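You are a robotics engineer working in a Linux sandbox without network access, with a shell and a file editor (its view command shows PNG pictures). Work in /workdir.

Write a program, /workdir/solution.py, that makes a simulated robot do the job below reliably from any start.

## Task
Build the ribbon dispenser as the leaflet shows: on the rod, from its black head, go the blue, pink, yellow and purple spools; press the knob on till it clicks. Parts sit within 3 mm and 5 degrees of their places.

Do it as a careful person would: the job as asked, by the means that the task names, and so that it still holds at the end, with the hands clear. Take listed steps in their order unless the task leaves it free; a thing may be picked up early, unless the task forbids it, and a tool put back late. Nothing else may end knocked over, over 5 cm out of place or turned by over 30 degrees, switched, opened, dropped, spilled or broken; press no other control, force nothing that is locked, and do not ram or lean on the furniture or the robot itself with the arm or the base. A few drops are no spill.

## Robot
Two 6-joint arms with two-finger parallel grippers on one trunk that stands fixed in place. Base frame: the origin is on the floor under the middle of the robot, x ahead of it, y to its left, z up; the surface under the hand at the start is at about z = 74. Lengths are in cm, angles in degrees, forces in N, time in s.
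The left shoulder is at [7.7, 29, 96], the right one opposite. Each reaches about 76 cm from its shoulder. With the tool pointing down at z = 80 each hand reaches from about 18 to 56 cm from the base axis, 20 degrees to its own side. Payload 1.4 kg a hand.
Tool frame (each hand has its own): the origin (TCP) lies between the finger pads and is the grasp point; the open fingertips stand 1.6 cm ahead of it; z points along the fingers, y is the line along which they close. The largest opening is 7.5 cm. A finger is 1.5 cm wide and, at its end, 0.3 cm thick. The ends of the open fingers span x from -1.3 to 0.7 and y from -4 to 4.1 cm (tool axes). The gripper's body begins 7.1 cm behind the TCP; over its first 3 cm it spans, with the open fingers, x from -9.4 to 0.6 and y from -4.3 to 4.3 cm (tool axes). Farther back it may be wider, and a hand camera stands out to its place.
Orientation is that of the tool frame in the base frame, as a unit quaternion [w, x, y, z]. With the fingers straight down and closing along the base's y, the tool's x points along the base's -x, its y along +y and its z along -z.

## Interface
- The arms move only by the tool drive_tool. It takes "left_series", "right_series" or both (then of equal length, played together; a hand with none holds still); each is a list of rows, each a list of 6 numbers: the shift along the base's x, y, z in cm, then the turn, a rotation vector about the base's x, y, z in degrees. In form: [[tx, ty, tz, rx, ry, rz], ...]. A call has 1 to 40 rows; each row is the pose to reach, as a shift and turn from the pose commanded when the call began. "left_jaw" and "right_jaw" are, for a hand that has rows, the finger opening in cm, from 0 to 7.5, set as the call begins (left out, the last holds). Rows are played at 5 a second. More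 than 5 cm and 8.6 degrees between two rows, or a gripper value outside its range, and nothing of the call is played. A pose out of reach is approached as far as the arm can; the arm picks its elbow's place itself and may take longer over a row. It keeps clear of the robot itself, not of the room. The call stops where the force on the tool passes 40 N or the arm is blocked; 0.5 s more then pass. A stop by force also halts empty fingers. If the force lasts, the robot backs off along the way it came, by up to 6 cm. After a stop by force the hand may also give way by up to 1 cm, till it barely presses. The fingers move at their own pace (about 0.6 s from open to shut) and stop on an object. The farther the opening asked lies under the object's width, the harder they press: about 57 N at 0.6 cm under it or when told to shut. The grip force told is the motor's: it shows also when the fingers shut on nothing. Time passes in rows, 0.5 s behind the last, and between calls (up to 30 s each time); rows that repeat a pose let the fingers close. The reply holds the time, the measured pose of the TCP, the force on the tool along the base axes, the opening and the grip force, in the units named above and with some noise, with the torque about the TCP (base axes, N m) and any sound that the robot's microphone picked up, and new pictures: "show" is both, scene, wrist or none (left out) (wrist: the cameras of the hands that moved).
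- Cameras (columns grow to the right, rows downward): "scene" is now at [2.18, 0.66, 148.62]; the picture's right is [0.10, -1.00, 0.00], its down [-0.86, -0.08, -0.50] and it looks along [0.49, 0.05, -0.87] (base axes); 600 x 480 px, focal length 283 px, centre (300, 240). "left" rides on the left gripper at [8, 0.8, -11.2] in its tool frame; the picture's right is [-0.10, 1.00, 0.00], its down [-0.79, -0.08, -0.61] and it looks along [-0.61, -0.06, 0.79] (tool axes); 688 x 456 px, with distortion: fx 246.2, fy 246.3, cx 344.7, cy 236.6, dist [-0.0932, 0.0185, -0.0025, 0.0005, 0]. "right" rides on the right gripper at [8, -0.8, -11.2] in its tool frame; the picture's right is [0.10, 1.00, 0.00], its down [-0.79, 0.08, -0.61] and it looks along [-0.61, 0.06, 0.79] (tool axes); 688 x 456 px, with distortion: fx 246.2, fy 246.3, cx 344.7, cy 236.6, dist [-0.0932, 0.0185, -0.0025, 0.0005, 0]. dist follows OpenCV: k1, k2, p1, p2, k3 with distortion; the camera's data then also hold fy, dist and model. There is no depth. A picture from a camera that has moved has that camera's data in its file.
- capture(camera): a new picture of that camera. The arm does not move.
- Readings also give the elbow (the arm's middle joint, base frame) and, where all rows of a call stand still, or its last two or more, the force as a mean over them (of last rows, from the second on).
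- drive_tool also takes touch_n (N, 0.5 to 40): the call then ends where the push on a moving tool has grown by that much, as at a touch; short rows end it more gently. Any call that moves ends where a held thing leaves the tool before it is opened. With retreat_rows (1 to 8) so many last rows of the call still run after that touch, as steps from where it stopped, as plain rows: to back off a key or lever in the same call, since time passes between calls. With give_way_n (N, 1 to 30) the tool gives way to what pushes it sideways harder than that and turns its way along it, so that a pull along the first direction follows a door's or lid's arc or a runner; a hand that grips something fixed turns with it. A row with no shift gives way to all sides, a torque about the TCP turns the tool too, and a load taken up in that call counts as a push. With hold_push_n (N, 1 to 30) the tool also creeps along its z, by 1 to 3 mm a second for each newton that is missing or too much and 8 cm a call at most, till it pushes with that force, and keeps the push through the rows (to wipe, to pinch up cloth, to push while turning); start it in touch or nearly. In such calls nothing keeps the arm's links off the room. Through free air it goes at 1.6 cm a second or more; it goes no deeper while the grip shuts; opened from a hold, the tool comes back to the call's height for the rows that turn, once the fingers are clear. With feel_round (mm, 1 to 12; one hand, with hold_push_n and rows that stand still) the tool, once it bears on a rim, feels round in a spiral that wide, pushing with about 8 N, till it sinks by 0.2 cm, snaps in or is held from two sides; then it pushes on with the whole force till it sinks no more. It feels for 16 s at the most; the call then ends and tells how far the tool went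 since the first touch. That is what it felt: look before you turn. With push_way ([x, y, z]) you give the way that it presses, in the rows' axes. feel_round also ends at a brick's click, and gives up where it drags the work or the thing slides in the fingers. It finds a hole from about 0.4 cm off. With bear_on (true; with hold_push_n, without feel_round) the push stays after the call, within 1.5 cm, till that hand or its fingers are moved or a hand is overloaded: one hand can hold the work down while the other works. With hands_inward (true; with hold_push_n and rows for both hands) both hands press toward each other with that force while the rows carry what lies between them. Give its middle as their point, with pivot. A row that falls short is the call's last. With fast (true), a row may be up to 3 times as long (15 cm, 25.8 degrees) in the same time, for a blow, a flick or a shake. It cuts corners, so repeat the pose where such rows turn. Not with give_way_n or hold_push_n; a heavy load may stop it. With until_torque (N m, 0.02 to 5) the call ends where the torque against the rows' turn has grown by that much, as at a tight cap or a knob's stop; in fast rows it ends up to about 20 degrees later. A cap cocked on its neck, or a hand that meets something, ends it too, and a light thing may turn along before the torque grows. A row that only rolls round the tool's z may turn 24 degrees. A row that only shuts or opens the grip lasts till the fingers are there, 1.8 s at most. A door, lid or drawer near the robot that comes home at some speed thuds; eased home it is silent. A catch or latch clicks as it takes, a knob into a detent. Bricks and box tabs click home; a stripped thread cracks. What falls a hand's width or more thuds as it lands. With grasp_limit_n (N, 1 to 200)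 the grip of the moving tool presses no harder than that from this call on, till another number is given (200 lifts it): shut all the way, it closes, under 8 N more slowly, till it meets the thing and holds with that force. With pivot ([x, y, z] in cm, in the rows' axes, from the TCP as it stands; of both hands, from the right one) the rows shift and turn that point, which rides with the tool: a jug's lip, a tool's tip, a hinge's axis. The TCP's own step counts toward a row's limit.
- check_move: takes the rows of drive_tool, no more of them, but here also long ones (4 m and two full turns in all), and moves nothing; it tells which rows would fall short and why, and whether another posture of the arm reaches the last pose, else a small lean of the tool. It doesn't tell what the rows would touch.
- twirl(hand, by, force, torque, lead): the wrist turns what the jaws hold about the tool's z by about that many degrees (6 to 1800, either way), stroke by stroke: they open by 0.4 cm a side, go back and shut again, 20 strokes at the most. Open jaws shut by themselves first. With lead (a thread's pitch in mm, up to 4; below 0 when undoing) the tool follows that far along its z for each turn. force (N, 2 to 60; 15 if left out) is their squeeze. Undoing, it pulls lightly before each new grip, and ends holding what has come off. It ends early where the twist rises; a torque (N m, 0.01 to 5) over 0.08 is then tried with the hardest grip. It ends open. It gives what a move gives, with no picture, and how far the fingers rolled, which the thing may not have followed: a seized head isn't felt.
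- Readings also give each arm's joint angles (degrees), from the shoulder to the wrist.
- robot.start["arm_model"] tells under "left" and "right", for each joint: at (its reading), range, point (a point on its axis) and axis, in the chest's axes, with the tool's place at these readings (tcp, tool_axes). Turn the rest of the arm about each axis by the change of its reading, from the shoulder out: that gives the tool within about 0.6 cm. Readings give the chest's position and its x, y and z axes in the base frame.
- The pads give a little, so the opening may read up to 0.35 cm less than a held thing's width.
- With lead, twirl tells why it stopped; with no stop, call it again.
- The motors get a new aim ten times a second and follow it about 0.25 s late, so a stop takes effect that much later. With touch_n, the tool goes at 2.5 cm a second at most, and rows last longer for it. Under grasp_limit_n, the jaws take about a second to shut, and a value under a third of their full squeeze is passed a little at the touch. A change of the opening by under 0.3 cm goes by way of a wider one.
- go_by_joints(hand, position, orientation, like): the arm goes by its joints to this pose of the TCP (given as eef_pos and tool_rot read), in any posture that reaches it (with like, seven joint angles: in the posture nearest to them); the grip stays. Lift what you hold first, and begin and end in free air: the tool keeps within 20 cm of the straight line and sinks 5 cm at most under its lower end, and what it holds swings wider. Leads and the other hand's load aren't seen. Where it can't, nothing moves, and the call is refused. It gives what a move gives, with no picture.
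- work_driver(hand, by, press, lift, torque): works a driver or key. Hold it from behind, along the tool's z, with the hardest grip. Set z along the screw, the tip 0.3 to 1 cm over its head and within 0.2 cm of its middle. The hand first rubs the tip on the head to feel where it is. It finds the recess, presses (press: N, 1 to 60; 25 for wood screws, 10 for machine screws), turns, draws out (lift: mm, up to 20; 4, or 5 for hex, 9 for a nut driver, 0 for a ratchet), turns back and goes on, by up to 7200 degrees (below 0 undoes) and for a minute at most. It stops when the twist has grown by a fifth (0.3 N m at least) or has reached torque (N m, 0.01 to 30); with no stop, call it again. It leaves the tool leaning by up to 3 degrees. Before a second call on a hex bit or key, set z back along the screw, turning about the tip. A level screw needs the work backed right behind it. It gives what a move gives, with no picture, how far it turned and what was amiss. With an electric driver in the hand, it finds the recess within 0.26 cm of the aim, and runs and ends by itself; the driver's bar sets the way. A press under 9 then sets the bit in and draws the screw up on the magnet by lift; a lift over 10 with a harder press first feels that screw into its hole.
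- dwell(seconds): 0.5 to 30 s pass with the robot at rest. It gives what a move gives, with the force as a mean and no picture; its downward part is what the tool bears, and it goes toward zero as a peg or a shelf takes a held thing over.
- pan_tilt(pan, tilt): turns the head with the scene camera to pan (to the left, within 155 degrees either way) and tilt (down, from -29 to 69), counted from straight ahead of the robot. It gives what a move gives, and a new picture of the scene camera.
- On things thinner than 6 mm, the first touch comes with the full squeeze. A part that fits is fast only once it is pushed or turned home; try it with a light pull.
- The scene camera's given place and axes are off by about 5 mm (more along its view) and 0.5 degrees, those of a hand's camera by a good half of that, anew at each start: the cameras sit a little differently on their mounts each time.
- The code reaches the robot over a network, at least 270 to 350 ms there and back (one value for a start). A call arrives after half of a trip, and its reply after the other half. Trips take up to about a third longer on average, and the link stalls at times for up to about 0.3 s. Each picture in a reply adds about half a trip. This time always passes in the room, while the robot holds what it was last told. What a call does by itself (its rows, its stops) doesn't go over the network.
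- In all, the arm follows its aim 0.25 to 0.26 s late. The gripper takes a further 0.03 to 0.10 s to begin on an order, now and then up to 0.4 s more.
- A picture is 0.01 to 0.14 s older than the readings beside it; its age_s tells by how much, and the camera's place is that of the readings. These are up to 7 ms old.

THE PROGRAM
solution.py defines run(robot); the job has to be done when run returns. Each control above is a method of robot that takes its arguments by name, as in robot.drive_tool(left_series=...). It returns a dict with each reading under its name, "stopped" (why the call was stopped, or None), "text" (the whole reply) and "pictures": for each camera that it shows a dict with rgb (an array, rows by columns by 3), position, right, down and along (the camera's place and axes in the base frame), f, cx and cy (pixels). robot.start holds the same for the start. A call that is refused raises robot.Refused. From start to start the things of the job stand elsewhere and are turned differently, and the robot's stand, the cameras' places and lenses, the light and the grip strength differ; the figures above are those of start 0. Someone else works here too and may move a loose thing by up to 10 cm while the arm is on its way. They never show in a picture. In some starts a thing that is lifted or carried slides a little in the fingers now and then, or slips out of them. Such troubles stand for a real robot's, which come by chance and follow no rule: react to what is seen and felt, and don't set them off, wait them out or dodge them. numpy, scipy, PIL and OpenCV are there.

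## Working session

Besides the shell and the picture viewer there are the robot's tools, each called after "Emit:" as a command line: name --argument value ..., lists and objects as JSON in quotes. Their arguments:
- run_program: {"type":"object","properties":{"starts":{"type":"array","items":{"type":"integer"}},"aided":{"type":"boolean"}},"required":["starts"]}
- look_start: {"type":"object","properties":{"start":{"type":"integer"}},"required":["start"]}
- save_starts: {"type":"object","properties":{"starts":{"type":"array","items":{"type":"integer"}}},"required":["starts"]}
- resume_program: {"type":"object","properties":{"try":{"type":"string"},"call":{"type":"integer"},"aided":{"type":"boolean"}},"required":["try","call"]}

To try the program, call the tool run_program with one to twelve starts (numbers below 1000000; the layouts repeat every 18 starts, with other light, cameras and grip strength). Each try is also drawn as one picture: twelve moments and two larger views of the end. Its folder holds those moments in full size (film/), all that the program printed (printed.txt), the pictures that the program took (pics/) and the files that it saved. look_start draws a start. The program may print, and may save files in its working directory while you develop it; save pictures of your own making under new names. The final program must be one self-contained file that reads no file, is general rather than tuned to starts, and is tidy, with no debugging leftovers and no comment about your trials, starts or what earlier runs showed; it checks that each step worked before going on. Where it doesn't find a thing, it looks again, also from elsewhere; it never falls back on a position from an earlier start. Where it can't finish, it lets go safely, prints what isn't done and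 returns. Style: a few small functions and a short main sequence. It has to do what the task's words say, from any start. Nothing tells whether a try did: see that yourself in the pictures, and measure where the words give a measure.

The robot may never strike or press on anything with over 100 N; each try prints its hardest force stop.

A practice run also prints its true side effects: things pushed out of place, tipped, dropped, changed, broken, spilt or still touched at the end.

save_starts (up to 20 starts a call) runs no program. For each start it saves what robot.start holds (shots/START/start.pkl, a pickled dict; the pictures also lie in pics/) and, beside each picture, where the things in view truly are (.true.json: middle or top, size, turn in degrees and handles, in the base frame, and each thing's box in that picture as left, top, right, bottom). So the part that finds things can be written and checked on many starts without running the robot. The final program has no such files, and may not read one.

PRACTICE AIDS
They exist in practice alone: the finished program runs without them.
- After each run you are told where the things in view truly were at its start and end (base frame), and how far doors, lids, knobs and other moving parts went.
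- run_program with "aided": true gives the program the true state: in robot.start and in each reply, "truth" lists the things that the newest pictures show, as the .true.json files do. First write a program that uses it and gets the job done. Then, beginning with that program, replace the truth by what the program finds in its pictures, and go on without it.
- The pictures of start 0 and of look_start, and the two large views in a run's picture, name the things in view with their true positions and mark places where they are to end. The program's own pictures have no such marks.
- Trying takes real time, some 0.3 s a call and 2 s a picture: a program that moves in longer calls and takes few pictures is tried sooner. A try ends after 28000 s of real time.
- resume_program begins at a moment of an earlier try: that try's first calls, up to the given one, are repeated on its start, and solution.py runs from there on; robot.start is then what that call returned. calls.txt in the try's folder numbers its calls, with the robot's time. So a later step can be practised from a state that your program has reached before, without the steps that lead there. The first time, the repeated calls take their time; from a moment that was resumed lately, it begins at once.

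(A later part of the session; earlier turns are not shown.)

```bash
cd /workdir && cat src/d_kinematics.py src/e_arm.py src/f_job.py
```

```text
# ---------------------------------------------------------------- moving

JOINTS = [0, 1, 3, 4, 5, 6]  # the readings that belong to joints that move


def swing(a, b, axis):
    """The turn about the axis that leads from direction a to direction b."""
    return np.degrees(np.arctan2(np.linalg.det([axis, a, b]), a @ b - (a @ axis) * (b @ axis)))


class Chain:
    """An arm's kinematics: a yaw joint, three pitch joints and two joints that cross in the wrist."""

    def __init__(self, model, chest):
        self.rest, self.range = np.array(model["at"])[JOINTS], np.array(model["range"])[JOINTS]
        self.points = apply(chest, model["point"])[JOINTS]
        self.axes = unit(np.array(model["axis"])[JOINTS] @ chest[:3, :3].T)
        self.tool = chest @ pose_of(model["tcp"], model["tool_axes"])
        self.wrist = self.points[5] + self.axes[5] * (self.axes[5] @ (self.points[4] - self.points[5]))

    def links(self, joints):
        """How each link has moved from its rest."""
        moves = [shift(*point) @ turn(*axis * change) @ shift(*-point)
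                 for point, axis, change in zip(self.points, self.axes, joints - self.rest)]
        return list(itertools.accumulate(moves, np.matmul))

    def pose(self, joints):
        return self.links(joints)[-1] @ self.tool

    def slopes(self, joints):
        """The tool's shift and turn for a degree of each joint."""
        links = self.links(joints)
        axes = np.array([link[:3, :3] @ axis for link, axis in zip(links, self.axes)])
        levers = (links[-1] @ self.tool)[:3, 3] - [apply(link, point) for link, point in zip(links, self.points)]
        return np.vstack([np.radians(np.cross(axes, levers)).T, axes.T])

    def solve(self, pose):
        """The joints for a pose of the tool, and their least distance in degrees from a limit."""
        foot, shoulder, elbow, forearm = self.points[:4]
        up, pitch, _, _, lean, roll = self.axes
        move = pose @ inv(self.tool)
        yaw = swing(self.wrist - foot, apply(move, self.wrist) - foot, up)
        move = shift(*foot) @ turn(*-yaw * up) @ shift(*-foot) @ move
        aim, before = move[:3, :3] @ roll, swing(pitch, roll, lean)
        leaned, pitched = np.sign(before) * angle(pitch, aim) - before, swing(roll, aim, pitch)
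        rolled = swing(lean, (turn(*-leaned * lean) @ turn(*-pitched * pitch) @ move)[:3, :3] @ lean, roll)
        span = apply(move, self.wrist) + apply(turn(*pitched * pitch), forearm - self.wrist) - shoulder
        upper, lower = elbow - shoulder, forearm - elbow
        cos = (span @ span - upper @ upper - lower @ lower) / (2 * norm(upper) * norm(lower))
        bent = np.degrees(np.arccos(np.clip(cos, -1, 0.99))) - swing(upper, lower, pitch)
        raised = swing(upper + apply(turn(*bent * pitch), lower), span, pitch)
        joints = (self.rest + [yaw, raised, bent, pitched - raised - bent, leaned, rolled] + 180) % 360 - 180
        stretch = norm(upper) + norm(lower) - norm(span) - 0.2
        return joints, min((joints - self.range[:, 0]).min() - 1, (self.range[:, 1] - joints).min() - 1, 3 * stretch)

    def nearest(self, pose):
        """Joints within their limits that come close to the pose."""
        return np.clip(self.solve(pose)[0], self.range[:, 0] + 1, self.range[:, 1] - 1)
class Trouble(Exception):
    """A step went wrong and may be tried again."""


STICTION = np.array([0.2, 0.35, -0.45, 0.5, 0.5, 0.5])  # how far each joint may rest off its command
GIRTH = (5, 5, 6, 4, 4, 3.5)  # the arm's radius at each joint
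DOWN = turn(0, 180)


class Arm:
    """One arm. It takes true poses, and learns from its camera how they differ from its readings."""

    def __init__(self, job, side):
        start, scene = job.robot.start, job.scene
        self.job, self.side, self.sign = job, side, 1 if side == "left" else -1
        self.chain = Chain(start["arm_model"][side], pose_of(start["chest position"], start["chest axes"]))
        self.aim = self.pose_in(start)
        mount = inv(self.aim) @ camera_pose(start["pictures"][side])
        self.reading = scene.add("reading", None, self.aim)
        self.tool = scene.add(side + " hand", self.reading, np.eye(4), palm_shape(mount), (0.7, 3.2))
        self.camera = scene.add("camera", self.tool, mount, doubt=(0.22, 0.3))
        self.fingers = [scene.add("finger", self.tool, np.eye(4), finger_shape(s)) for s in (1, -1)]
        self.held, self.lessons, self.weights, self.leftover = None, [], np.zeros(21), np.zeros(6)
        self.width, self.force, self.checks = None, None, 0
        self.hold, self.bound_for = None, []  # how it took its last part, and where it is to go with it
        self.clear = self.aim  # where it last was in free air
        self.read(start)

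    def pose_in(self, reply):
        w, *xyz = reply[self.side + "_tool_rot"]
        return pose_of(reply[self.side + "_eef_pos"], Rotation.from_quat([*xyz, w]).as_matrix().T)

    def read(self, reply):
        before, self.reading.local = self.reading.local, self.pose_in(reply)
        self.tool.local = inv(self.reading.local) @ moved(self.reading.local, self.error(self.reading.local))
        way = between(before, self.reading.local)
        way = min(norm(way[:3]) + 0.3 * norm(way[3:]), 15)
        self.job.scene.loosen(self.tool, (0.04 + 0.02 * way, 0.15 + 0.05 * way))
        self.width = reply[self.side + "_width"]
        self.force = np.array(reply.get(self.side + "_mean force", reply[self.side + "_ft_force"]))
        for finger, side in zip(self.fingers, (1, -1)):
            finger.local, finger.pinched = shift(y=side * self.width / 2), bool(self.held)

    def causes(self, reading):
        """How joint offsets, sag, and offsets at the tool and at the shoulder would displace the tool."""
        slopes = self.chain.slopes(self.chain.nearest(reading))
        lever = reading[:3, :3] @ (-4.4, 0, -11)
        load = (np.degrees(slopes[2]) + np.cross(slopes[3:].T, lever)[:, 2]) * (0, 0.03, 0.03, 0.07, 0.07, 0)
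        at_tool = np.vstack([reading[:3, :3], np.zeros((3, 3))])
        return np.hstack([1.5 * slopes, slopes * load, 0.4 * at_tool, np.diag([0.9, 0.9, 0.5, 0.3, 0.3, 0.3])])

    def error(self, reading):
        return self.causes(reading) @ self.weights + self.leftover

    def learn(self):
        """Takes in where the last picture has shown the tool to be."""
        causes, error = self.causes(self.reading.pose), between(self.reading.pose, self.tool.pose)
        self.lessons = [old for old in self.lessons if norm(old[0] - causes) > 0.4] + [(causes, error)]
        noise = np.array([0.1, 0.1, 0.1, 0.25, 0.25, 0.25])
        rows = np.vstack([c / noise[:, None] for c, _ in self.lessons])
        wanted = np.hstack([e / noise for _, e in self.lessons])
        self.weights = np.linalg.solve(rows.T @ rows + np.eye(rows.shape[1]), rows.T @ wanted)
        self.leftover = error - causes @ self.weights

    def command(self, pose):
        """The reading at which the tool truly has this pose."""
        return moved(pose, -self.error(moved(pose, -self.error(pose))))

    def reach(self, pose):
        """Degrees left to the nearest joint limit."""
        margin = self.chain.solve(pose)[1]
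        return self.chain.solve(moved(pose, -self.error(pose)))[1] if abs(margin) < 15 else margin

    def body(self, pose):
        """The whole arm at that pose of the tool, as balls: rows of middle and radius."""
        links = self.chain.links(self.chain.nearest(pose))
        joints = [np.r_[apply(link, point), radius] for link, point, radius in zip(links, self.chain.points, GIRTH)]
        hand = np.vstack([self.tool.skin, *(apply(finger.local, finger.skin) for finger in self.fingers)])[::5]
        return np.vstack([*(np.linspace(a, b, 9) for a, b in itertools.pairwise(joints[1:])),
                          np.c_[apply(pose, hand), np.zeros(len(hand))]])

    def leeway(self, pose):
        """How far the arm would be from the other one, both where that is and where it is bound for."""
        other, own = self.job.other(self), self.body(self.command(pose))
        poses = [other.aim] + [other.command(goal) for goal in other.bound_for if other.held]
        theirs = np.vstack([other.body(at) for at in poses])
        return (cdist(own[:, :3], theirs[:, :3]) - own[:, 3:] - theirs[:, 3]).min()

    def play(self, commands, jaw=None, **options):
        """Drives through the commands, and tells whether something has kept the arm from their end."""
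        if jaw is not None:
            options[self.side + "_jaw"] = float(np.clip(jaw, 0, 7.5))
        for _ in range(4 + len(commands) // 40):
            options[self.side + "_series"] = [between(self.aim, command).tolist() for command in commands[:40]]
            reply = self.job.call("drive_tool", **options)
            short = re.search(r"out of reach.*?(\d+)", reply["text"])
            played = int(short[1]) if short else len(commands[:40])
            self.aim, commands = commands[played - 1], commands[played:]
            off = between(self.aim, self.reading.pose)
            if reply["stopped"] or short or "hold_push_n" in options or norm(off[:3]) > 1.0 or norm(off[3:]) > 2.5:
                self.aim, self.checks = self.reading.pose, 0
            self.check_hold()
            crowded = "meet the other arm" in reply["text"]
            self.job.elbow_room += 1.5 * crowded
            if reply["stopped"] or crowded:
                return True
            if not commands:
                return False
        return norm(between(self.aim, commands[-1]) / (1, 1, 1, 3, 3, 3)) > 1

    def drive(self, commands, jaw=None):
        if self.play(commands, jaw):
            raise Trouble(f"the {self.side} arm was stopped")

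    def check_hold(self):
        if self.held and self.width < self.held.pinched - 0.45:
            part = self.let_go()
            self.job.lose(part)
            raise Trouble(f"the {part.name} slipped out of the fingers")

    def let_go(self):
        part, self.held = self.held, None
        self.job.scene.put(part, self.job.board, part.pose, (0.1, 1.5))
        return part

    def line(self, goal, pace):
        """Commands along the straight way to the goal, so many cm apart."""
        way = between(self.aim, self.command(goal))
        count = int(max(norm(way[:3]), norm(way[3:]) / 2.7) / pace) + 1
        return [moved(self.aim, way * (k + 1) / count) for k in range(count)]

    def quiver(self, command):
        """Shakes the command by about the joints' stiction, so that the joints come to the middle of it."""
        shake = self.chain.slopes(self.chain.nearest(command)) @ STICTION
        return [moved(command, shake * size * (-1) ** k) for k, size in enumerate(np.linspace(1.7, 0.5, 8))]

    def move(self, goal, pace=1.0, exact=False, free=True):
        """Goes straight to the goal. An exact move through free air also shows where the command truly lies."""
        commands = self.line(goal, pace)
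        self.drive(commands + (self.quiver(commands[-1]) if exact else []) + commands[-1:])
        if exact and free:
            self.checks = min(self.checks + 1, 6)
            self.aim = moved(self.aim, between(self.aim, self.reading.pose) / (self.checks + 0.2))

    def wriggle(self, goal, sway, pivot):
        """Creeps to the goal and rocks the held part about a point on its axis, so that its end finds its mate."""
        way, part = between(self.aim, self.command(goal)), self.held.local @ shift(z=pivot)
        rocks = [turn(z=17 * k) @ turn(sway * np.sin(k * np.pi / 2)) @ turn(z=-17 * k) for k in range(33)]
        self.drive([moved(self.aim, way * (k + 1) / 33) @ part @ rock @ inv(part) for k, rock in enumerate(rocks)])

    def grip(self, jaw, **options):
        self.play([self.aim] * 2, jaw, **options)

    def travel(self, goal, jaw=None):
        """Goes to the goal: straight up, across by the joints at the lowest height that is clear, and down."""
        ends, ways = (self.aim, self.command(goal)), []
        lowest = min(end[2, 3] for end in ends)
        for height in np.arange(lowest, max(lowest + 1, self.job.board.place[2] + 25), 2.0):
            up, down = ([self.chain.nearest(shift(z=z) @ end) for z in np.linspace(0, max(height - end[2, 3], 0), 6)]
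                        for end in ends)
            across = self.by_joints([up[-1], down[-1]])
            room = min(self.job.room(self, moved(c, self.error(c)), max(self.width, jaw or 0), slack=1.0) for c in across)
            ways.append((room, self.by_joints(up) + across + self.by_joints(down[::-1])))
            if room > 1.5:
                break
        self.clear = None
        self.drive(max(ways, key=lambda way: way[0])[1], jaw)
        self.clear, self.checks = goal, min(self.checks, 0.4)

    def by_joints(self, stops):
        """Commands that lead through these sets of joint angles, and slow down toward both ends."""
        lengths = [0]
        for a, b in zip(stops, stops[1:]):
            speeds = [self.chain.slopes(joints) @ (b - a) for joints in (a, (a + b) / 2, b)]
            lengths.append(lengths[-1] + 1e-6 + max(max(norm(s[:3]) / 2.0, norm(s[3:]) / 5.5) for s in speeds))
        even = np.linspace(0, 1, int(lengths[-1]) + (4 if lengths[-1] > 0.01 else 2))[1:]
        eased = (even - 0.06 * np.sin(2 * np.pi * even)) * lengths[-1]
        return [self.chain.pose(np.array([np.interp(at, lengths, joint) for joint in np.transpose(stops)])) for at in eased]

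    def park(self):
        """Takes the hand to its own side, out of the scene camera's view of the board."""
        goal = shift(*self.chain.points[0][:2] + (19, 13 * self.sign), self.chain.points[1][2]) @ turn(y=-10) @ DOWN
        if not self.held and norm(self.tool.place - goal[:3, 3]) > 4:
            self.travel(goal)


def camera_pose(data):
    return pose_of(data["position"], [data["right"], data["down"], data["along"]])
# ---------------------------------------------------------------- knowing where things are

def spins(degrees):
    return [turn(z=z) for z in np.arange(0, 360, degrees)]


ROUND = spins(7.5)
HALF_TURN = spins(180)
NOWHERE = shift(z=-1000)
RESTING = ((0.4, 0.4, 0.05), (1, 1, 4))  # the doubt about a thing that lies on a level surface
TIPPED = shift(2.6, 0, -1.3) @ turn(y=-16) @ shift(-2.6, 0, 1.3)  # a spool let go like this settles on its rim


class Grip:
    """A way to hold a part: the tool's pose in the part's frame, and how the part is tipped when it is let go."""

    def __init__(self, cost, tool, width, let_go):
        self.cost, self.tool, self.width, self.let_go = cost, tool, width, let_go


def grips(width, at, tilts, back=0.0, cost=0.0, let_go=np.eye(4)):
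    """Grips of a part, the best first: tilted about the line on which the fingers close, and drawn back."""
    return [Grip(cost + 0.25 * k, at @ turn(y=-tilt) @ DOWN @ shift(z=-back), width, let_go)
            for k, tilt in enumerate(tilts)]


class Job:
    """The robot, and what it knows of the kit."""

    def __init__(self, robot):
        self.robot, self.scene, self.sounds, self.pictures = robot, Scene(), "", {}
        self.elbow_room = 2.8  # how far the arms keep apart
        self.floor = self.scene.add("floor", None, np.eye(4))
        self.head = self.scene.add("head", None, np.eye(4))
        self.camera = self.scene.add("camera", self.head, np.eye(4), doubt=((0.3, 0.3, 0.7), 0.4))
        self.board = self.scene.add("board", self.floor, NOWHERE, board_shape())
        self.around = self.scene.add("surroundings", self.board, np.eye(4), surroundings_shape())
        self.base = self.scene.add("base", self.floor, NOWHERE, base_shape())
        flat, on_side, over, across = np.eye(4), turn(90), turn(180), turn(z=90)
        self.uprights = [self.part("upright", upright_shape(), shift(0, y, SLOT_FLOOR), HALF_TURN, [on_side, flat],
                                   grips(1.0, shift(z=7), (10, 20, 0, 30, 40, 48))
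                                   + grips(5.0, shift(z=6.5) @ across, (52, 60, -42), 1.5, 3))
                         for y in (-SLOT_Y, SLOT_Y)]
        self.spools = [self.part(colour + " spool", spool_shape(colour), shift(0, y, CRADLE_Z) @ on_side,
                                 ROUND + [over @ spin for spin in ROUND], [flat, on_side],
                                 grips(5.2, flat, (44, 48, 40, 52), 0.9, 0, TIPPED)
                                 + grips(5.2, shift(z=-0.5), (108, 115, 100, 92, 122, 128), 1.0))
                       for colour, y in zip(COLOURS, SPOOL_YS)]
        self.rod = self.part("rod", rod_shape(), shift(0, HEAD_Y, AXIS_Z) @ on_side, ROUND, [turn(93.5)],
                             grips(2.38, shift(z=-1.1), (-118, -105, -90), 0.7)
                             + grips(2.38, shift(z=-1.4), (137, 141, 105, 90), 0.8, 0.5))
        self.knob = self.part("knob", knob_shape(), shift(0, KNOB_Y, AXIS_Z) @ on_side, ROUND, [flat, over, on_side],
                              grips(2.4, shift(z=0.4), (-30, -25, -33, 48), 0.75)
                              + grips(2.4, flat, (140, -132), 1.3, 2))
        self.handle = self.part("handle", handle_shape(), shift(z=HANDLE_Z),
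                                HALF_TURN + [over @ spin for spin in HALF_TURN], [flat, turn(y=90)],
                                grips(2.0, shift(z=-0.25) @ across, (15, 0, -15), 1.65)
                                + grips(2.0, shift(z=-0.05) @ across, (30, 42), 1.65, 0.5)
                                + grips(2.0, shift(y=-3, z=-0.05) @ across, (30, 42), 1.65, 1.5))
        self.parts = [*self.uprights, *self.spools, self.rod, self.knob, self.handle]
        self.arms = self.left, self.right = Arm(self, "left"), Arm(self, "right")

    def part(self, name, shape, home, twins, rests, ways_to_grip):
        """A part, its place in the base, the turns that leave it looking the same and the ways in which it can lie."""
        part = self.scene.add(name, self.floor, NOWHERE, shape)
        part.home, part.twins, part.rests, part.grips = home, twins, rests, ways_to_grip
        return part

    def call(self, control, **arguments):
        reply = getattr(self.robot, control)(**arguments)
        self.sounds += "".join(line for line in reply["text"].splitlines() if line.startswith("heard"))
        if "left_eef_pos" in reply:
            for arm in self.arms:
                arm.read(reply)
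        return reply

    def other(self, arm):
        return self.right if arm is self.left else self.left

    def lose(self, part):
        self.scene.put(part, self.floor, NOWHERE, (0, 0))

    def seated(self, parts):
        return [part for part in parts if part.parent is self.base]

    def is_lost(self, part):
        return part.parent is self.floor

    def look(self, arm, *unsure):
        """Takes a picture with the hand's camera, fits the model to it and follows up what is not as expected."""
        picture = self.pictures[arm.camera] = Picture(self.call("capture", camera=arm.side)["pictures"][arm.side])
        self.scene.loosen(self.base, ((0.02, 0.02, 0), (0, 0, 0.1)))
        for part in self.parts:
            if part.parent is self.board:
                self.scene.loosen(part, (0.01, 0.15))
        self.scene.fit(arm.camera, picture, [arm.tool, *unsure], tries=12)
        if (self.board.shown * self.board.match + self.base.shown * self.base.match
                < 0.25 * (self.board.shown + self.base.shown) - 5):
            self.scene.put(arm.tool, arm.reading, moved(arm.reading.pose, arm.error(arm.reading.pose)), (0.7, 3))
            raise Trouble(f"the {arm.side} camera does not show what it should")
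        for thing in [self.base, *self.parts]:
            loose = thing.parent is self.board or (thing.parent is not self.base and thing in unsure)
            if loose and thing.match < 0.3 and thing.shown > (30 if thing in unsure else 70):
                self.follow_up(arm.camera, thing)
        for each in self.arms:
            each.leftover += between(each.reading.pose, each.tool.pose) - each.error(each.reading.pose)
        arm.learn()

    def follow_up(self, camera, thing):
        """Looks for a thing that is not where it was: first close by, and then all over the picture."""
        scene, picture, before = self.scene, self.pictures[camera], (thing.local, self.scene.spread.copy())
        lying = thing.parent is self.board
        middle = thing.parent.pose if thing.parent.name.endswith("hand") else shift(*apply(thing.pose, thing.skin.mean(0)))
        scene.loosen(thing, ((0.8, 0.8, 0), (0, 0, 8)) if thing is self.base else (0.5, 8), middle)
        needed = max(0.5, thing.match + 14 / thing.shown)
        if scene.seek(thing, camera, picture, tries=8) > needed or (lying and spot(self, camera, thing)):
            scene.fit(camera, picture)
        else:
            thing.local, scene.spread = before

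    def overview(self, pan=None, tilt=58):
        """Takes a picture with the scene camera, the hands out of its way."""
        for arm in self.arms:
            arm.park()
        pan = np.degrees(np.arctan2(*self.board.place[1::-1])) if pan is None else pan
        data = self.call("pan_tilt", pan=float(pan), tilt=tilt)["pictures"]["scene"]
        self.head.local, self.pictures[self.camera] = camera_pose(data), Picture(data)
        self.scene.loosen(self.camera, (0.1, 0.1))

    def room(self, arm, pose, width, ignore=(), slack=0.0):
        """The hand's least distance from other things, as a multiple of what its errors call for."""
        pieces = [(arm.tool, pose)] + [(f, pose @ shift(y=s * width / 2)) for f, s in zip(arm.fingers, (1, -1))]
        if arm.held and arm.held not in ignore:
            pieces.append((arm.held, pose @ arm.held.local))
        skin, least = np.vstack([apply(at, piece.skin) for piece, at in pieces]), 4.0
        if self.other(arm).tool not in ignore:
            least = min(least, (arm.leeway(pose) - self.elbow_room) / 0.7)
        for thing in [self.board, self.around, self.base, *self.parts]:
            if thing is not arm.held and thing not in ignore:
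                least = min(least, gap(thing, thing.pose, skin, pose, slack))
                points = apply(thing.pose, thing.skin)
                points = points[((points > skin.min(0) - 3) & (points < skin.max(0) + 3)).all(1)]
                if len(points):
                    least = min(least, *(gap(piece, at, points, pose, slack) for piece, at in pieces))
        return least


def gap(thing, pose, points, tool, slack):
    """The points' least distance from a thing; one unit is 1.5 mm at the TCP and more away from it."""
    own = apply(inv(pose), points)
    near = ((own > thing.skin.min(0) - 3) & (own < thing.skin.max(0) + 3)).all(1)
    if not near.any():
        return np.inf
    distance = np.min([solid.distance(own[near]) for solid in thing.shape], 0) - slack
    return (distance / (0.12 + 0.035 * norm(points[near] - tool[:3, 3], axis=1))).min()
```

```bash
cd /workdir && cat src/g_find.py src/h_choose.py
```

```text
# ---------------------------------------------------------------- finding things

def plan_view(job, camera, plane, size, cell):
    """The camera's last picture as laid on a plane: the tint and the place of each cell."""
    ticks = [np.arange(-half, half + cell / 2, cell) for half in size]
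    places = apply(plane, np.stack([*np.meshgrid(*ticks, indexing="ij"), np.zeros(list(map(len, ticks)))], -1))
    seen = apply(inv(camera.pose), places)
    flat, picture = seen[..., :2] / np.maximum(seen[..., 2:], 0.1), job.pictures[camera]
    tints = np.log(picture.sample(np.clip(flat, -3, 3)) + 2) @ TINT
    return np.where(picture.inside(flat)[..., None], tints, np.nan), places


def tint_of(paint):
    return np.log(PAINT[paint]) @ TINT


def likeness(tints, wanted):
    """How much the tints look like the wanted ones, from 0 to 1; shade and glare count less than hue."""
    off, depth = tints - wanted, norm(wanted[..., 1:], axis=-1)
    paler = (off[..., 1:] * unit(wanted[..., 1:])).sum(-1) ** 2
    other_hue = (off[..., 1:] ** 2).sum(-1) - paler
    return np.nan_to_num(np.exp(-0.5 * ((off[..., 0] / 0.3) ** 2 + paler / (0.08 + 0.4 * depth) ** 2
                                        + other_hue / (0.08 + 0.2 * depth) ** 2)))


def find_board(job):
    """Looks for a wooden oblong of the board's size with the table round it."""
    for pan, tilt in ((0, 58), (25, 55), (-25, 55), (0, 42)):
        job.overview(pan, tilt)
        guesses = []
        for yaw in range(-45, 46, 3):
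            tints, places = plan_view(job, job.camera, shift(45, 0, TABLE + BOARD_THICK) @ turn(z=yaw), (45, 80), 0.5)
            warmth = np.nan_to_num(np.clip(tints[..., 1], -0.25, 0.15)).astype(np.float32)
            inner, outer = (cv2.blur(warmth, (137 + rim, 43 + rim)) for rim in (0, 12))
            score = inner - outer
            guesses.append((score.max(), shift(*places.reshape(-1, 3)[score.argmax()]) @ turn(z=yaw)))
        job.scene.put(job.board, job.floor, max(guesses, key=lambda g: g[0])[1], ((1.5, 1.5, 0), (0, 0, 3)))
        job.scene.fit(job.camera, job.pictures[job.camera], [job.board, job.camera])
        if job.board.match > 0.4:
            return
        job.lose(job.board)
    raise Trouble("the board was not found")


def base_guesses(job, camera):
    """Places on the board with two dark slots, as far apart as the base's."""
    slots = np.zeros((2, 27, 81), np.float32)
    for slot, column in zip(slots, (9, 71)):
        slot[:, column - 8:column + 9], slot[:, column - 2:column + 3] = 1 / 12, -1 / 5
    guesses = []
    for yaw in range(-88, 90, 4):
        tints, places = plan_view(job, camera, job.board.pose @ shift(z=BASE_TOP) @ turn(z=yaw), (32, 32), 0.2)
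        light = np.nan_to_num(tints[..., 0], nan=3).astype(np.float32)
        score = np.minimum(*(cv2.filter2D(light, -1, slot) for slot in slots))
        score *= cv2.blur(likeness(tints, tint_of("beech")), (85, 43)) ** 2
        guesses.append((score.max(), pose_of(places.reshape(-1, 3)[score.argmax()] - BASE_TOP * Z,
                                             (job.board.pose @ turn(z=yaw))[:3, :3].T)))
    return [max(guesses[first:first + 5], key=lambda g: g[0])[1] for first in range(0, len(guesses), 5)]


def rested(job, part, pose):
    """The pose raised or lowered till the part rests on what is under it."""
    points = apply(pose, part.skin)
    above = points.mean(0) + 1000 * Z
    far = cast([job.around, job.board, job.base], above, points - above)[0]
    return shift(z=((far - 1) * (points[:, 2] - above[2])).max(initial=-5)) @ pose


class Search:
    """A search for one part among the colours, on and round the board, that the other things do not explain."""

    def __init__(self, job, camera, part):
        self.job, self.part, self.eye = job, part, camera.place
        tints, places = plan_view(job, camera, job.board.pose @ shift(-6, 0, 1), (23, 46), 0.25)
        self.rays = (places - self.eye).reshape(-1, 3)
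        self.depth, expected = cast([f for f in job.scene.frames if f is not part], self.eye, self.rays)
        off = (tints.reshape(-1, 3) - expected)[norm(expected - tint_of("board"), axis=1) < 0.05]
        self.tints = tints.reshape(-1, 3) - np.nanmedian(np.vstack([off, np.zeros(3)]), 0)
        self.explained = likeness(self.tints, np.where(np.isnan(expected), tint_of("table"), expected))
        paints = {part.shape[0].paint} | ({"white"} if part in job.spools else set())
        own, rival = (np.max([likeness(self.tints, tint_of(paint)) for paint in group], 0)
                      for group in (paints, PAINT.keys() - paints - {"pit", "slot", "steel"}))
        mask = (own > np.maximum(rival, self.explained + 0.05)) & (self.depth > 0.8)
        for colour in set(COLOURS) - paints:
            self.explained = np.maximum(self.explained, likeness(self.tints, tint_of(colour)))
        mask = cv2.morphologyEx(mask.reshape(places.shape[:2]).astype(np.uint8), cv2.MORPH_OPEN, np.ones((3, 3)))
        count, labels = cv2.connectedComponents(cv2.morphologyEx(mask, cv2.MORPH_CLOSE, np.ones((5, 5))))
        cells = np.prod(np.sort(np.ptp(part.shape[0].skin, axis=0))[1:]) * 18
        self.patches = sorted((np.flatnonzero(labels == k) for k in range(1, count)),
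                              key=lambda patch: abs(np.log(len(patch) / cells)))[:5]

    def guesses(self):
        """The odds, pose and patch of each way the part may lie: in its place or holder, or where its colour shows."""
        job, part = self.job, self.part
        yield 1, job.base.pose @ part.home, []
        if part in job.uprights:
            taken = [other.place for other in job.uprights if other is not part]
            holders = [job.board.pose @ shift(HOLDER_X, y, 0.2) for y in HOLDER_YS]
            yield from ((2, pose, []) for pose in holders if norm(taken - pose[:3, 3]) > 2)
        if part is job.rod:
            yield 2, job.board.pose @ shift(*ROD_REST) @ turn(90), []
        middle = part.shape[0].skin.mean(0)
        for patch, rest in itertools.product(self.patches, part.rests):
            ray = np.r_[cv2.minAreaRect(self.rays[patch, :2].astype(np.float32))[0], self.rays[0, 2]]
            x, y, _ = apply(inv(job.board.pose), self.eye + ray)
            odds = (1 if rest is part.rests[0] else 0.7) * (1 if -19 < x < 10 and abs(y) < 37 else 0.4)
            alike = len(part.twins) > 4 and abs(rest[2, 2]) > 0.9
            for move in [shift(x, y) for x in (-1, 0, 1) for y in (-1, 0, 1)] if alike else spins(10):
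                pose = rested(job, part, shift(*self.eye + ray) @ move @ rest @ shift(*-middle))
                along = (apply(pose, middle)[2] - self.eye[2]) / ray[2] - 1
                yield odds, shift(*ray[:2] * along) @ pose, patch

    def fill(self, odds, pose, patch):
        """The odds, times the share of the patch and of the part's outline in which the colours suit the pose."""
        self.job.scene.put(self.part, self.job.board, pose, RESTING, shift(*apply(pose, self.part.skin.mean(0))))
        near = np.flatnonzero(norm(np.cross(unit(self.rays), pose[:3, 3] - self.eye), axis=1)
                              < norm(self.part.skin, axis=1).max())
        depth, expected = cast([self.part], self.eye, self.rays[near])
        own, covered = likeness(self.tints[near], expected), depth < self.depth[near]
        shares = (own / (own + self.explained[near] + 0.02))[covered]
        return odds * shares.sum() / (len(np.union1d(near[covered], patch)) + 20)


def spot(job, camera, part):
    """Looks for the part in the camera's last picture, and tells whether it is there."""
    scene, picture, before, found = job.scene, job.pictures[camera], (part.parent, part.pose), []
    if part is job.base:
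        for pose in base_guesses(job, camera):
            scene.put(part, job.board, pose, RESTING)
            found.append((scene.seek(part, camera, picture) - 0.25, part.pose))
    else:
        search = Search(job, camera, part)
        for odds, pose, patch in sorted(search.guesses(), key=lambda guess: -search.fill(*guess))[:8]:
            search.fill(odds, pose, patch)
            match = scene.seek(part, camera, picture)
            found.append((search.fill(odds, part.pose, patch) * (match - 0.15), part.pose))
    score, pose = max(found, key=lambda f: f[0], default=(0, None))
    part.score = score  # DEV
    parent, pose = (job.board, pose) if score > 0.12 else before
    scene.put(part, parent, pose, RESTING, shift(*apply(pose, part.skin.mean(0))))
    return score > 0.12


def find(job, thing):
    """Looks for a lost thing with the scene camera, and then from near by with the hands' cameras."""
    job.overview()
    job.scene.fit(job.camera, job.pictures[job.camera], [job.camera])
    views = [(thing.place, 0)] if spot(job, job.camera, thing) else []
    views += [(apply(job.board.pose, (x, y, 0)), yaw) for x, yaw in ((0, 0), (-10, 40)) for y in (-20, 20, -3, 3)]
    for place, yaw in views:
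        arm = job.left if place[1] > job.board.place[1] else job.right
        job.other(arm).park()
        watch(job, arm, [place], -yaw * arm.sign, 55, 25)
        job.look(arm)
        if spot(job, arm.camera, thing):
            job.scene.fit(arm.camera, job.pictures[arm.camera])
            return
    if job.is_lost(thing):
        raise Trouble(f"the {thing.name} was not found")


def survey(job):
    """Finds the board and all that lies on it, and lets each hand see how its readings are off."""
    find_board(job)
    for thing in [job.base, *job.parts]:
        spot(job, job.camera, thing)
    job.scene.fit(job.camera, job.pictures[job.camera])
    for arm in job.arms:
        for y, yaw in ((8, 50), (18, 0)):
            watch(job, arm, [apply(job.board.pose, (0, y * arm.sign, 0))], -yaw * arm.sign, 50, 29)
            job.look(arm)
        for thing in [job.base, *job.parts]:
            if job.is_lost(thing) or (thing.shown > 40 and (thing.place - job.board.place)[1] * arm.sign > 0):
                spot(job, arm.camera, thing)
        job.scene.fit(arm.camera, job.pictures[arm.camera])
        arm.park()
# ---------------------------------------------------------------- choosing poses

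Hold = collections.namedtuple("Hold", "cost pose arm grip")


def drawn_up(pose, far):
    """The tool drawn upward as far as that goes without moving along the line on which the fingers close."""
    return shift(*far * unit(Z - pose[2, 1] * pose[:3, 1])) @ pose


def best_pose(job, arm, options, widths, way, ignore=(), extra=lambda pose: 0):
    """Of the (cost, pose) options, the best for which the arm has reach and room all the way; None if there is none."""
    reached = []
    for cost, pose in options:
        margin = arm.reach(pose) if pose[2, 2] < -0.3 else -1
        if margin > 0.5:
            margin = min(margin, arm.reach(way(pose)[-1]) + 2)
            reached += [(cost + 3 * np.exp(-margin / 4), pose)] * int(margin > 0.5)
    best = None
    for cost, pose in sorted(reached, key=lambda option: option[0]):
        if best and cost >= best[0]:
            break
        room = job.room(arm, pose, widths[0], ignore)
        if room > 0.3 and not (best and cost + 6 * np.exp(-1.5 * room) >= best[0]):
            room = min(job.room(arm, stop, width, ignore) for stop in [pose, *way(pose)] for width in widths)
            cost += 6 * np.exp(-1.5 * room) + extra(pose)
            if room > 0.3 and (not best or cost < best[0]):
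                best = cost, pose
    return best


def hidden(job, arm, pose, places, ignore=()):
    """The share of the places that the hand's camera would not see from that pose of the tool."""
    eye = (pose @ arm.camera.local)[:3, 3]
    others = [frame for frame in job.scene.frames if not any(frame.rides_on(f) for f in (arm.tool, *ignore))]
    return np.mean(cast(others, eye, np.array(places) - eye)[0] < 0.97)


def watch(job, arm, places, yaw, dip, distance):
    """Takes the hand's camera to where it sees the places, about from that way and that far."""
    def drawback(pose):
        return 2 * np.exp(-job.room(arm, pose, 0, slack=1.0)) + 4 * hidden(job, arm, pose, places)

    options = []
    for turned, dipped, farther, (below, aside) in itertools.product(
            range(-45, 46, 15), (-12, 0, 12, 24), (0, 3, 6, 10, 16), ((14, 0), (26, 0), (8, 28), (8, -28))):
        view = turn(z=yaw + turned) @ turn(y=90 + dip + dipped) @ turn(z=90)
        camera = shift(*np.mean(places, 0)) @ view @ shift(z=-distance - farther) @ turn(-below) @ turn(y=aside)
        options.append((abs(turned) / 30 + abs(dipped) / 25 + farther / 6 + abs(aside) / 60 + abs(below - 14) / 40,
                        camera @ inv(arm.camera.local)))
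    best = best_pose(job, arm, options, [0.6], lambda pose: [shift(z=-1) @ pose], extra=drawback)
    if not best:
        raise Trouble(f"the {arm.side} hand has no place to look from")
    arm.travel(best[1], jaw=0.6)


def holds(job, part, pose, ways, aside=np.zeros(3), slant=0.8, letting_go=False):
    """The best way for each hand and grip to hold the part at that pose, coming down that far aside of it."""
    def way(tool):
        return [drawn_up(tool, 2), *(shift(*aside * share) @ tool for share in (0.2, 0.5, 1) if aside.any()),
                shift(*aside) @ drawn_up(tool, 5)]

    ignore = (part, job.right.tool, job.left.tool, *job.seated(job.spools if part in job.spools else []))
    found, middle = {}, [apply(pose, part.skin.mean(0))]
    for arm, grip in ways:
        tools = [pose @ twin @ (grip.let_go if letting_go else np.eye(4)) @ grip.tool for twin in part.twins]
        options = [(grip.cost + 2 * abs(tool[2, 1]), tool) for tool in tools if abs(tool[2, 1]) < slant]
        best = best_pose(job, arm, options, (grip.width - 0.3, grip.width + 1.6), way, ignore,
                         lambda tool: 0.7 * hidden(job, arm, tool, middle, ignore))
        if best:
            found[arm, grip] = Hold(*best, arm, grip)
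    return found


def stopover(job, part, starts, ends):
    """Where to lay the part down for a new grip: the holds to pick it, to lay it down and to take it again."""
    best, others = (np.inf,), [thing for thing in [job.board, job.base, *job.parts] if thing is not part]
    places = sorted((apply(job.board.pose, (x, y, 0)) for x in (-6.5, -3.5, 0.5, 4) for y in range(-30, 31, 3)),
                    key=lambda place: norm(place - part.place) + norm(place - job.base.place) / 2)
    tried, least = 0, sum(min((hold.cost for hold in found.values()), default=0) for found in (starts, ends))
    for place, rest, yaw in itertools.product(places, part.rests, spins(30)):
        pose = rested(job, part, shift(*place) @ yaw @ rest @ shift(*-part.skin.mean(0)))
        points = apply(pose, part.skin)
        level = np.c_[points[:, :2], np.full(len(points), place[2] + 1.1)]
        if ((np.abs(apply(inv(job.board.pose), level)) > (10, 33.5, 2)).any()
                or min(gap(thing, thing.pose, level, pose, 1.0) for thing in others) < 0):
            continue
        firsts = holds(job, part, pose, starts, slant=0.2, letting_go=True)
        seconds = firsts and holds(job, part, pose, ends, slant=0.2)
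        for (a, down), (b, up) in itertools.product(firsts.items(), seconds.items()):
            cost = starts[a].cost + down.cost + up.cost + ends[b].cost + 6 * (not same_pinch(down, up))
            best = min(best, (cost, starts[a], down, up, ends[b]), key=lambda way: way[0])
        tried += bool(seconds)
        if best[0] < least + 1 + tried / 5:
            break
    if len(best) == 1:
        raise Trouble(f"there is no way to grip the {part.name}")
    return best[1:]


def same_pinch(a, b):
    """Whether one hold turns into the other by a swing about the line on which the fingers close."""
    return a.arm is b.arm and angle(a.pose[:3, 1], b.pose[:3, 1]) < 25
```

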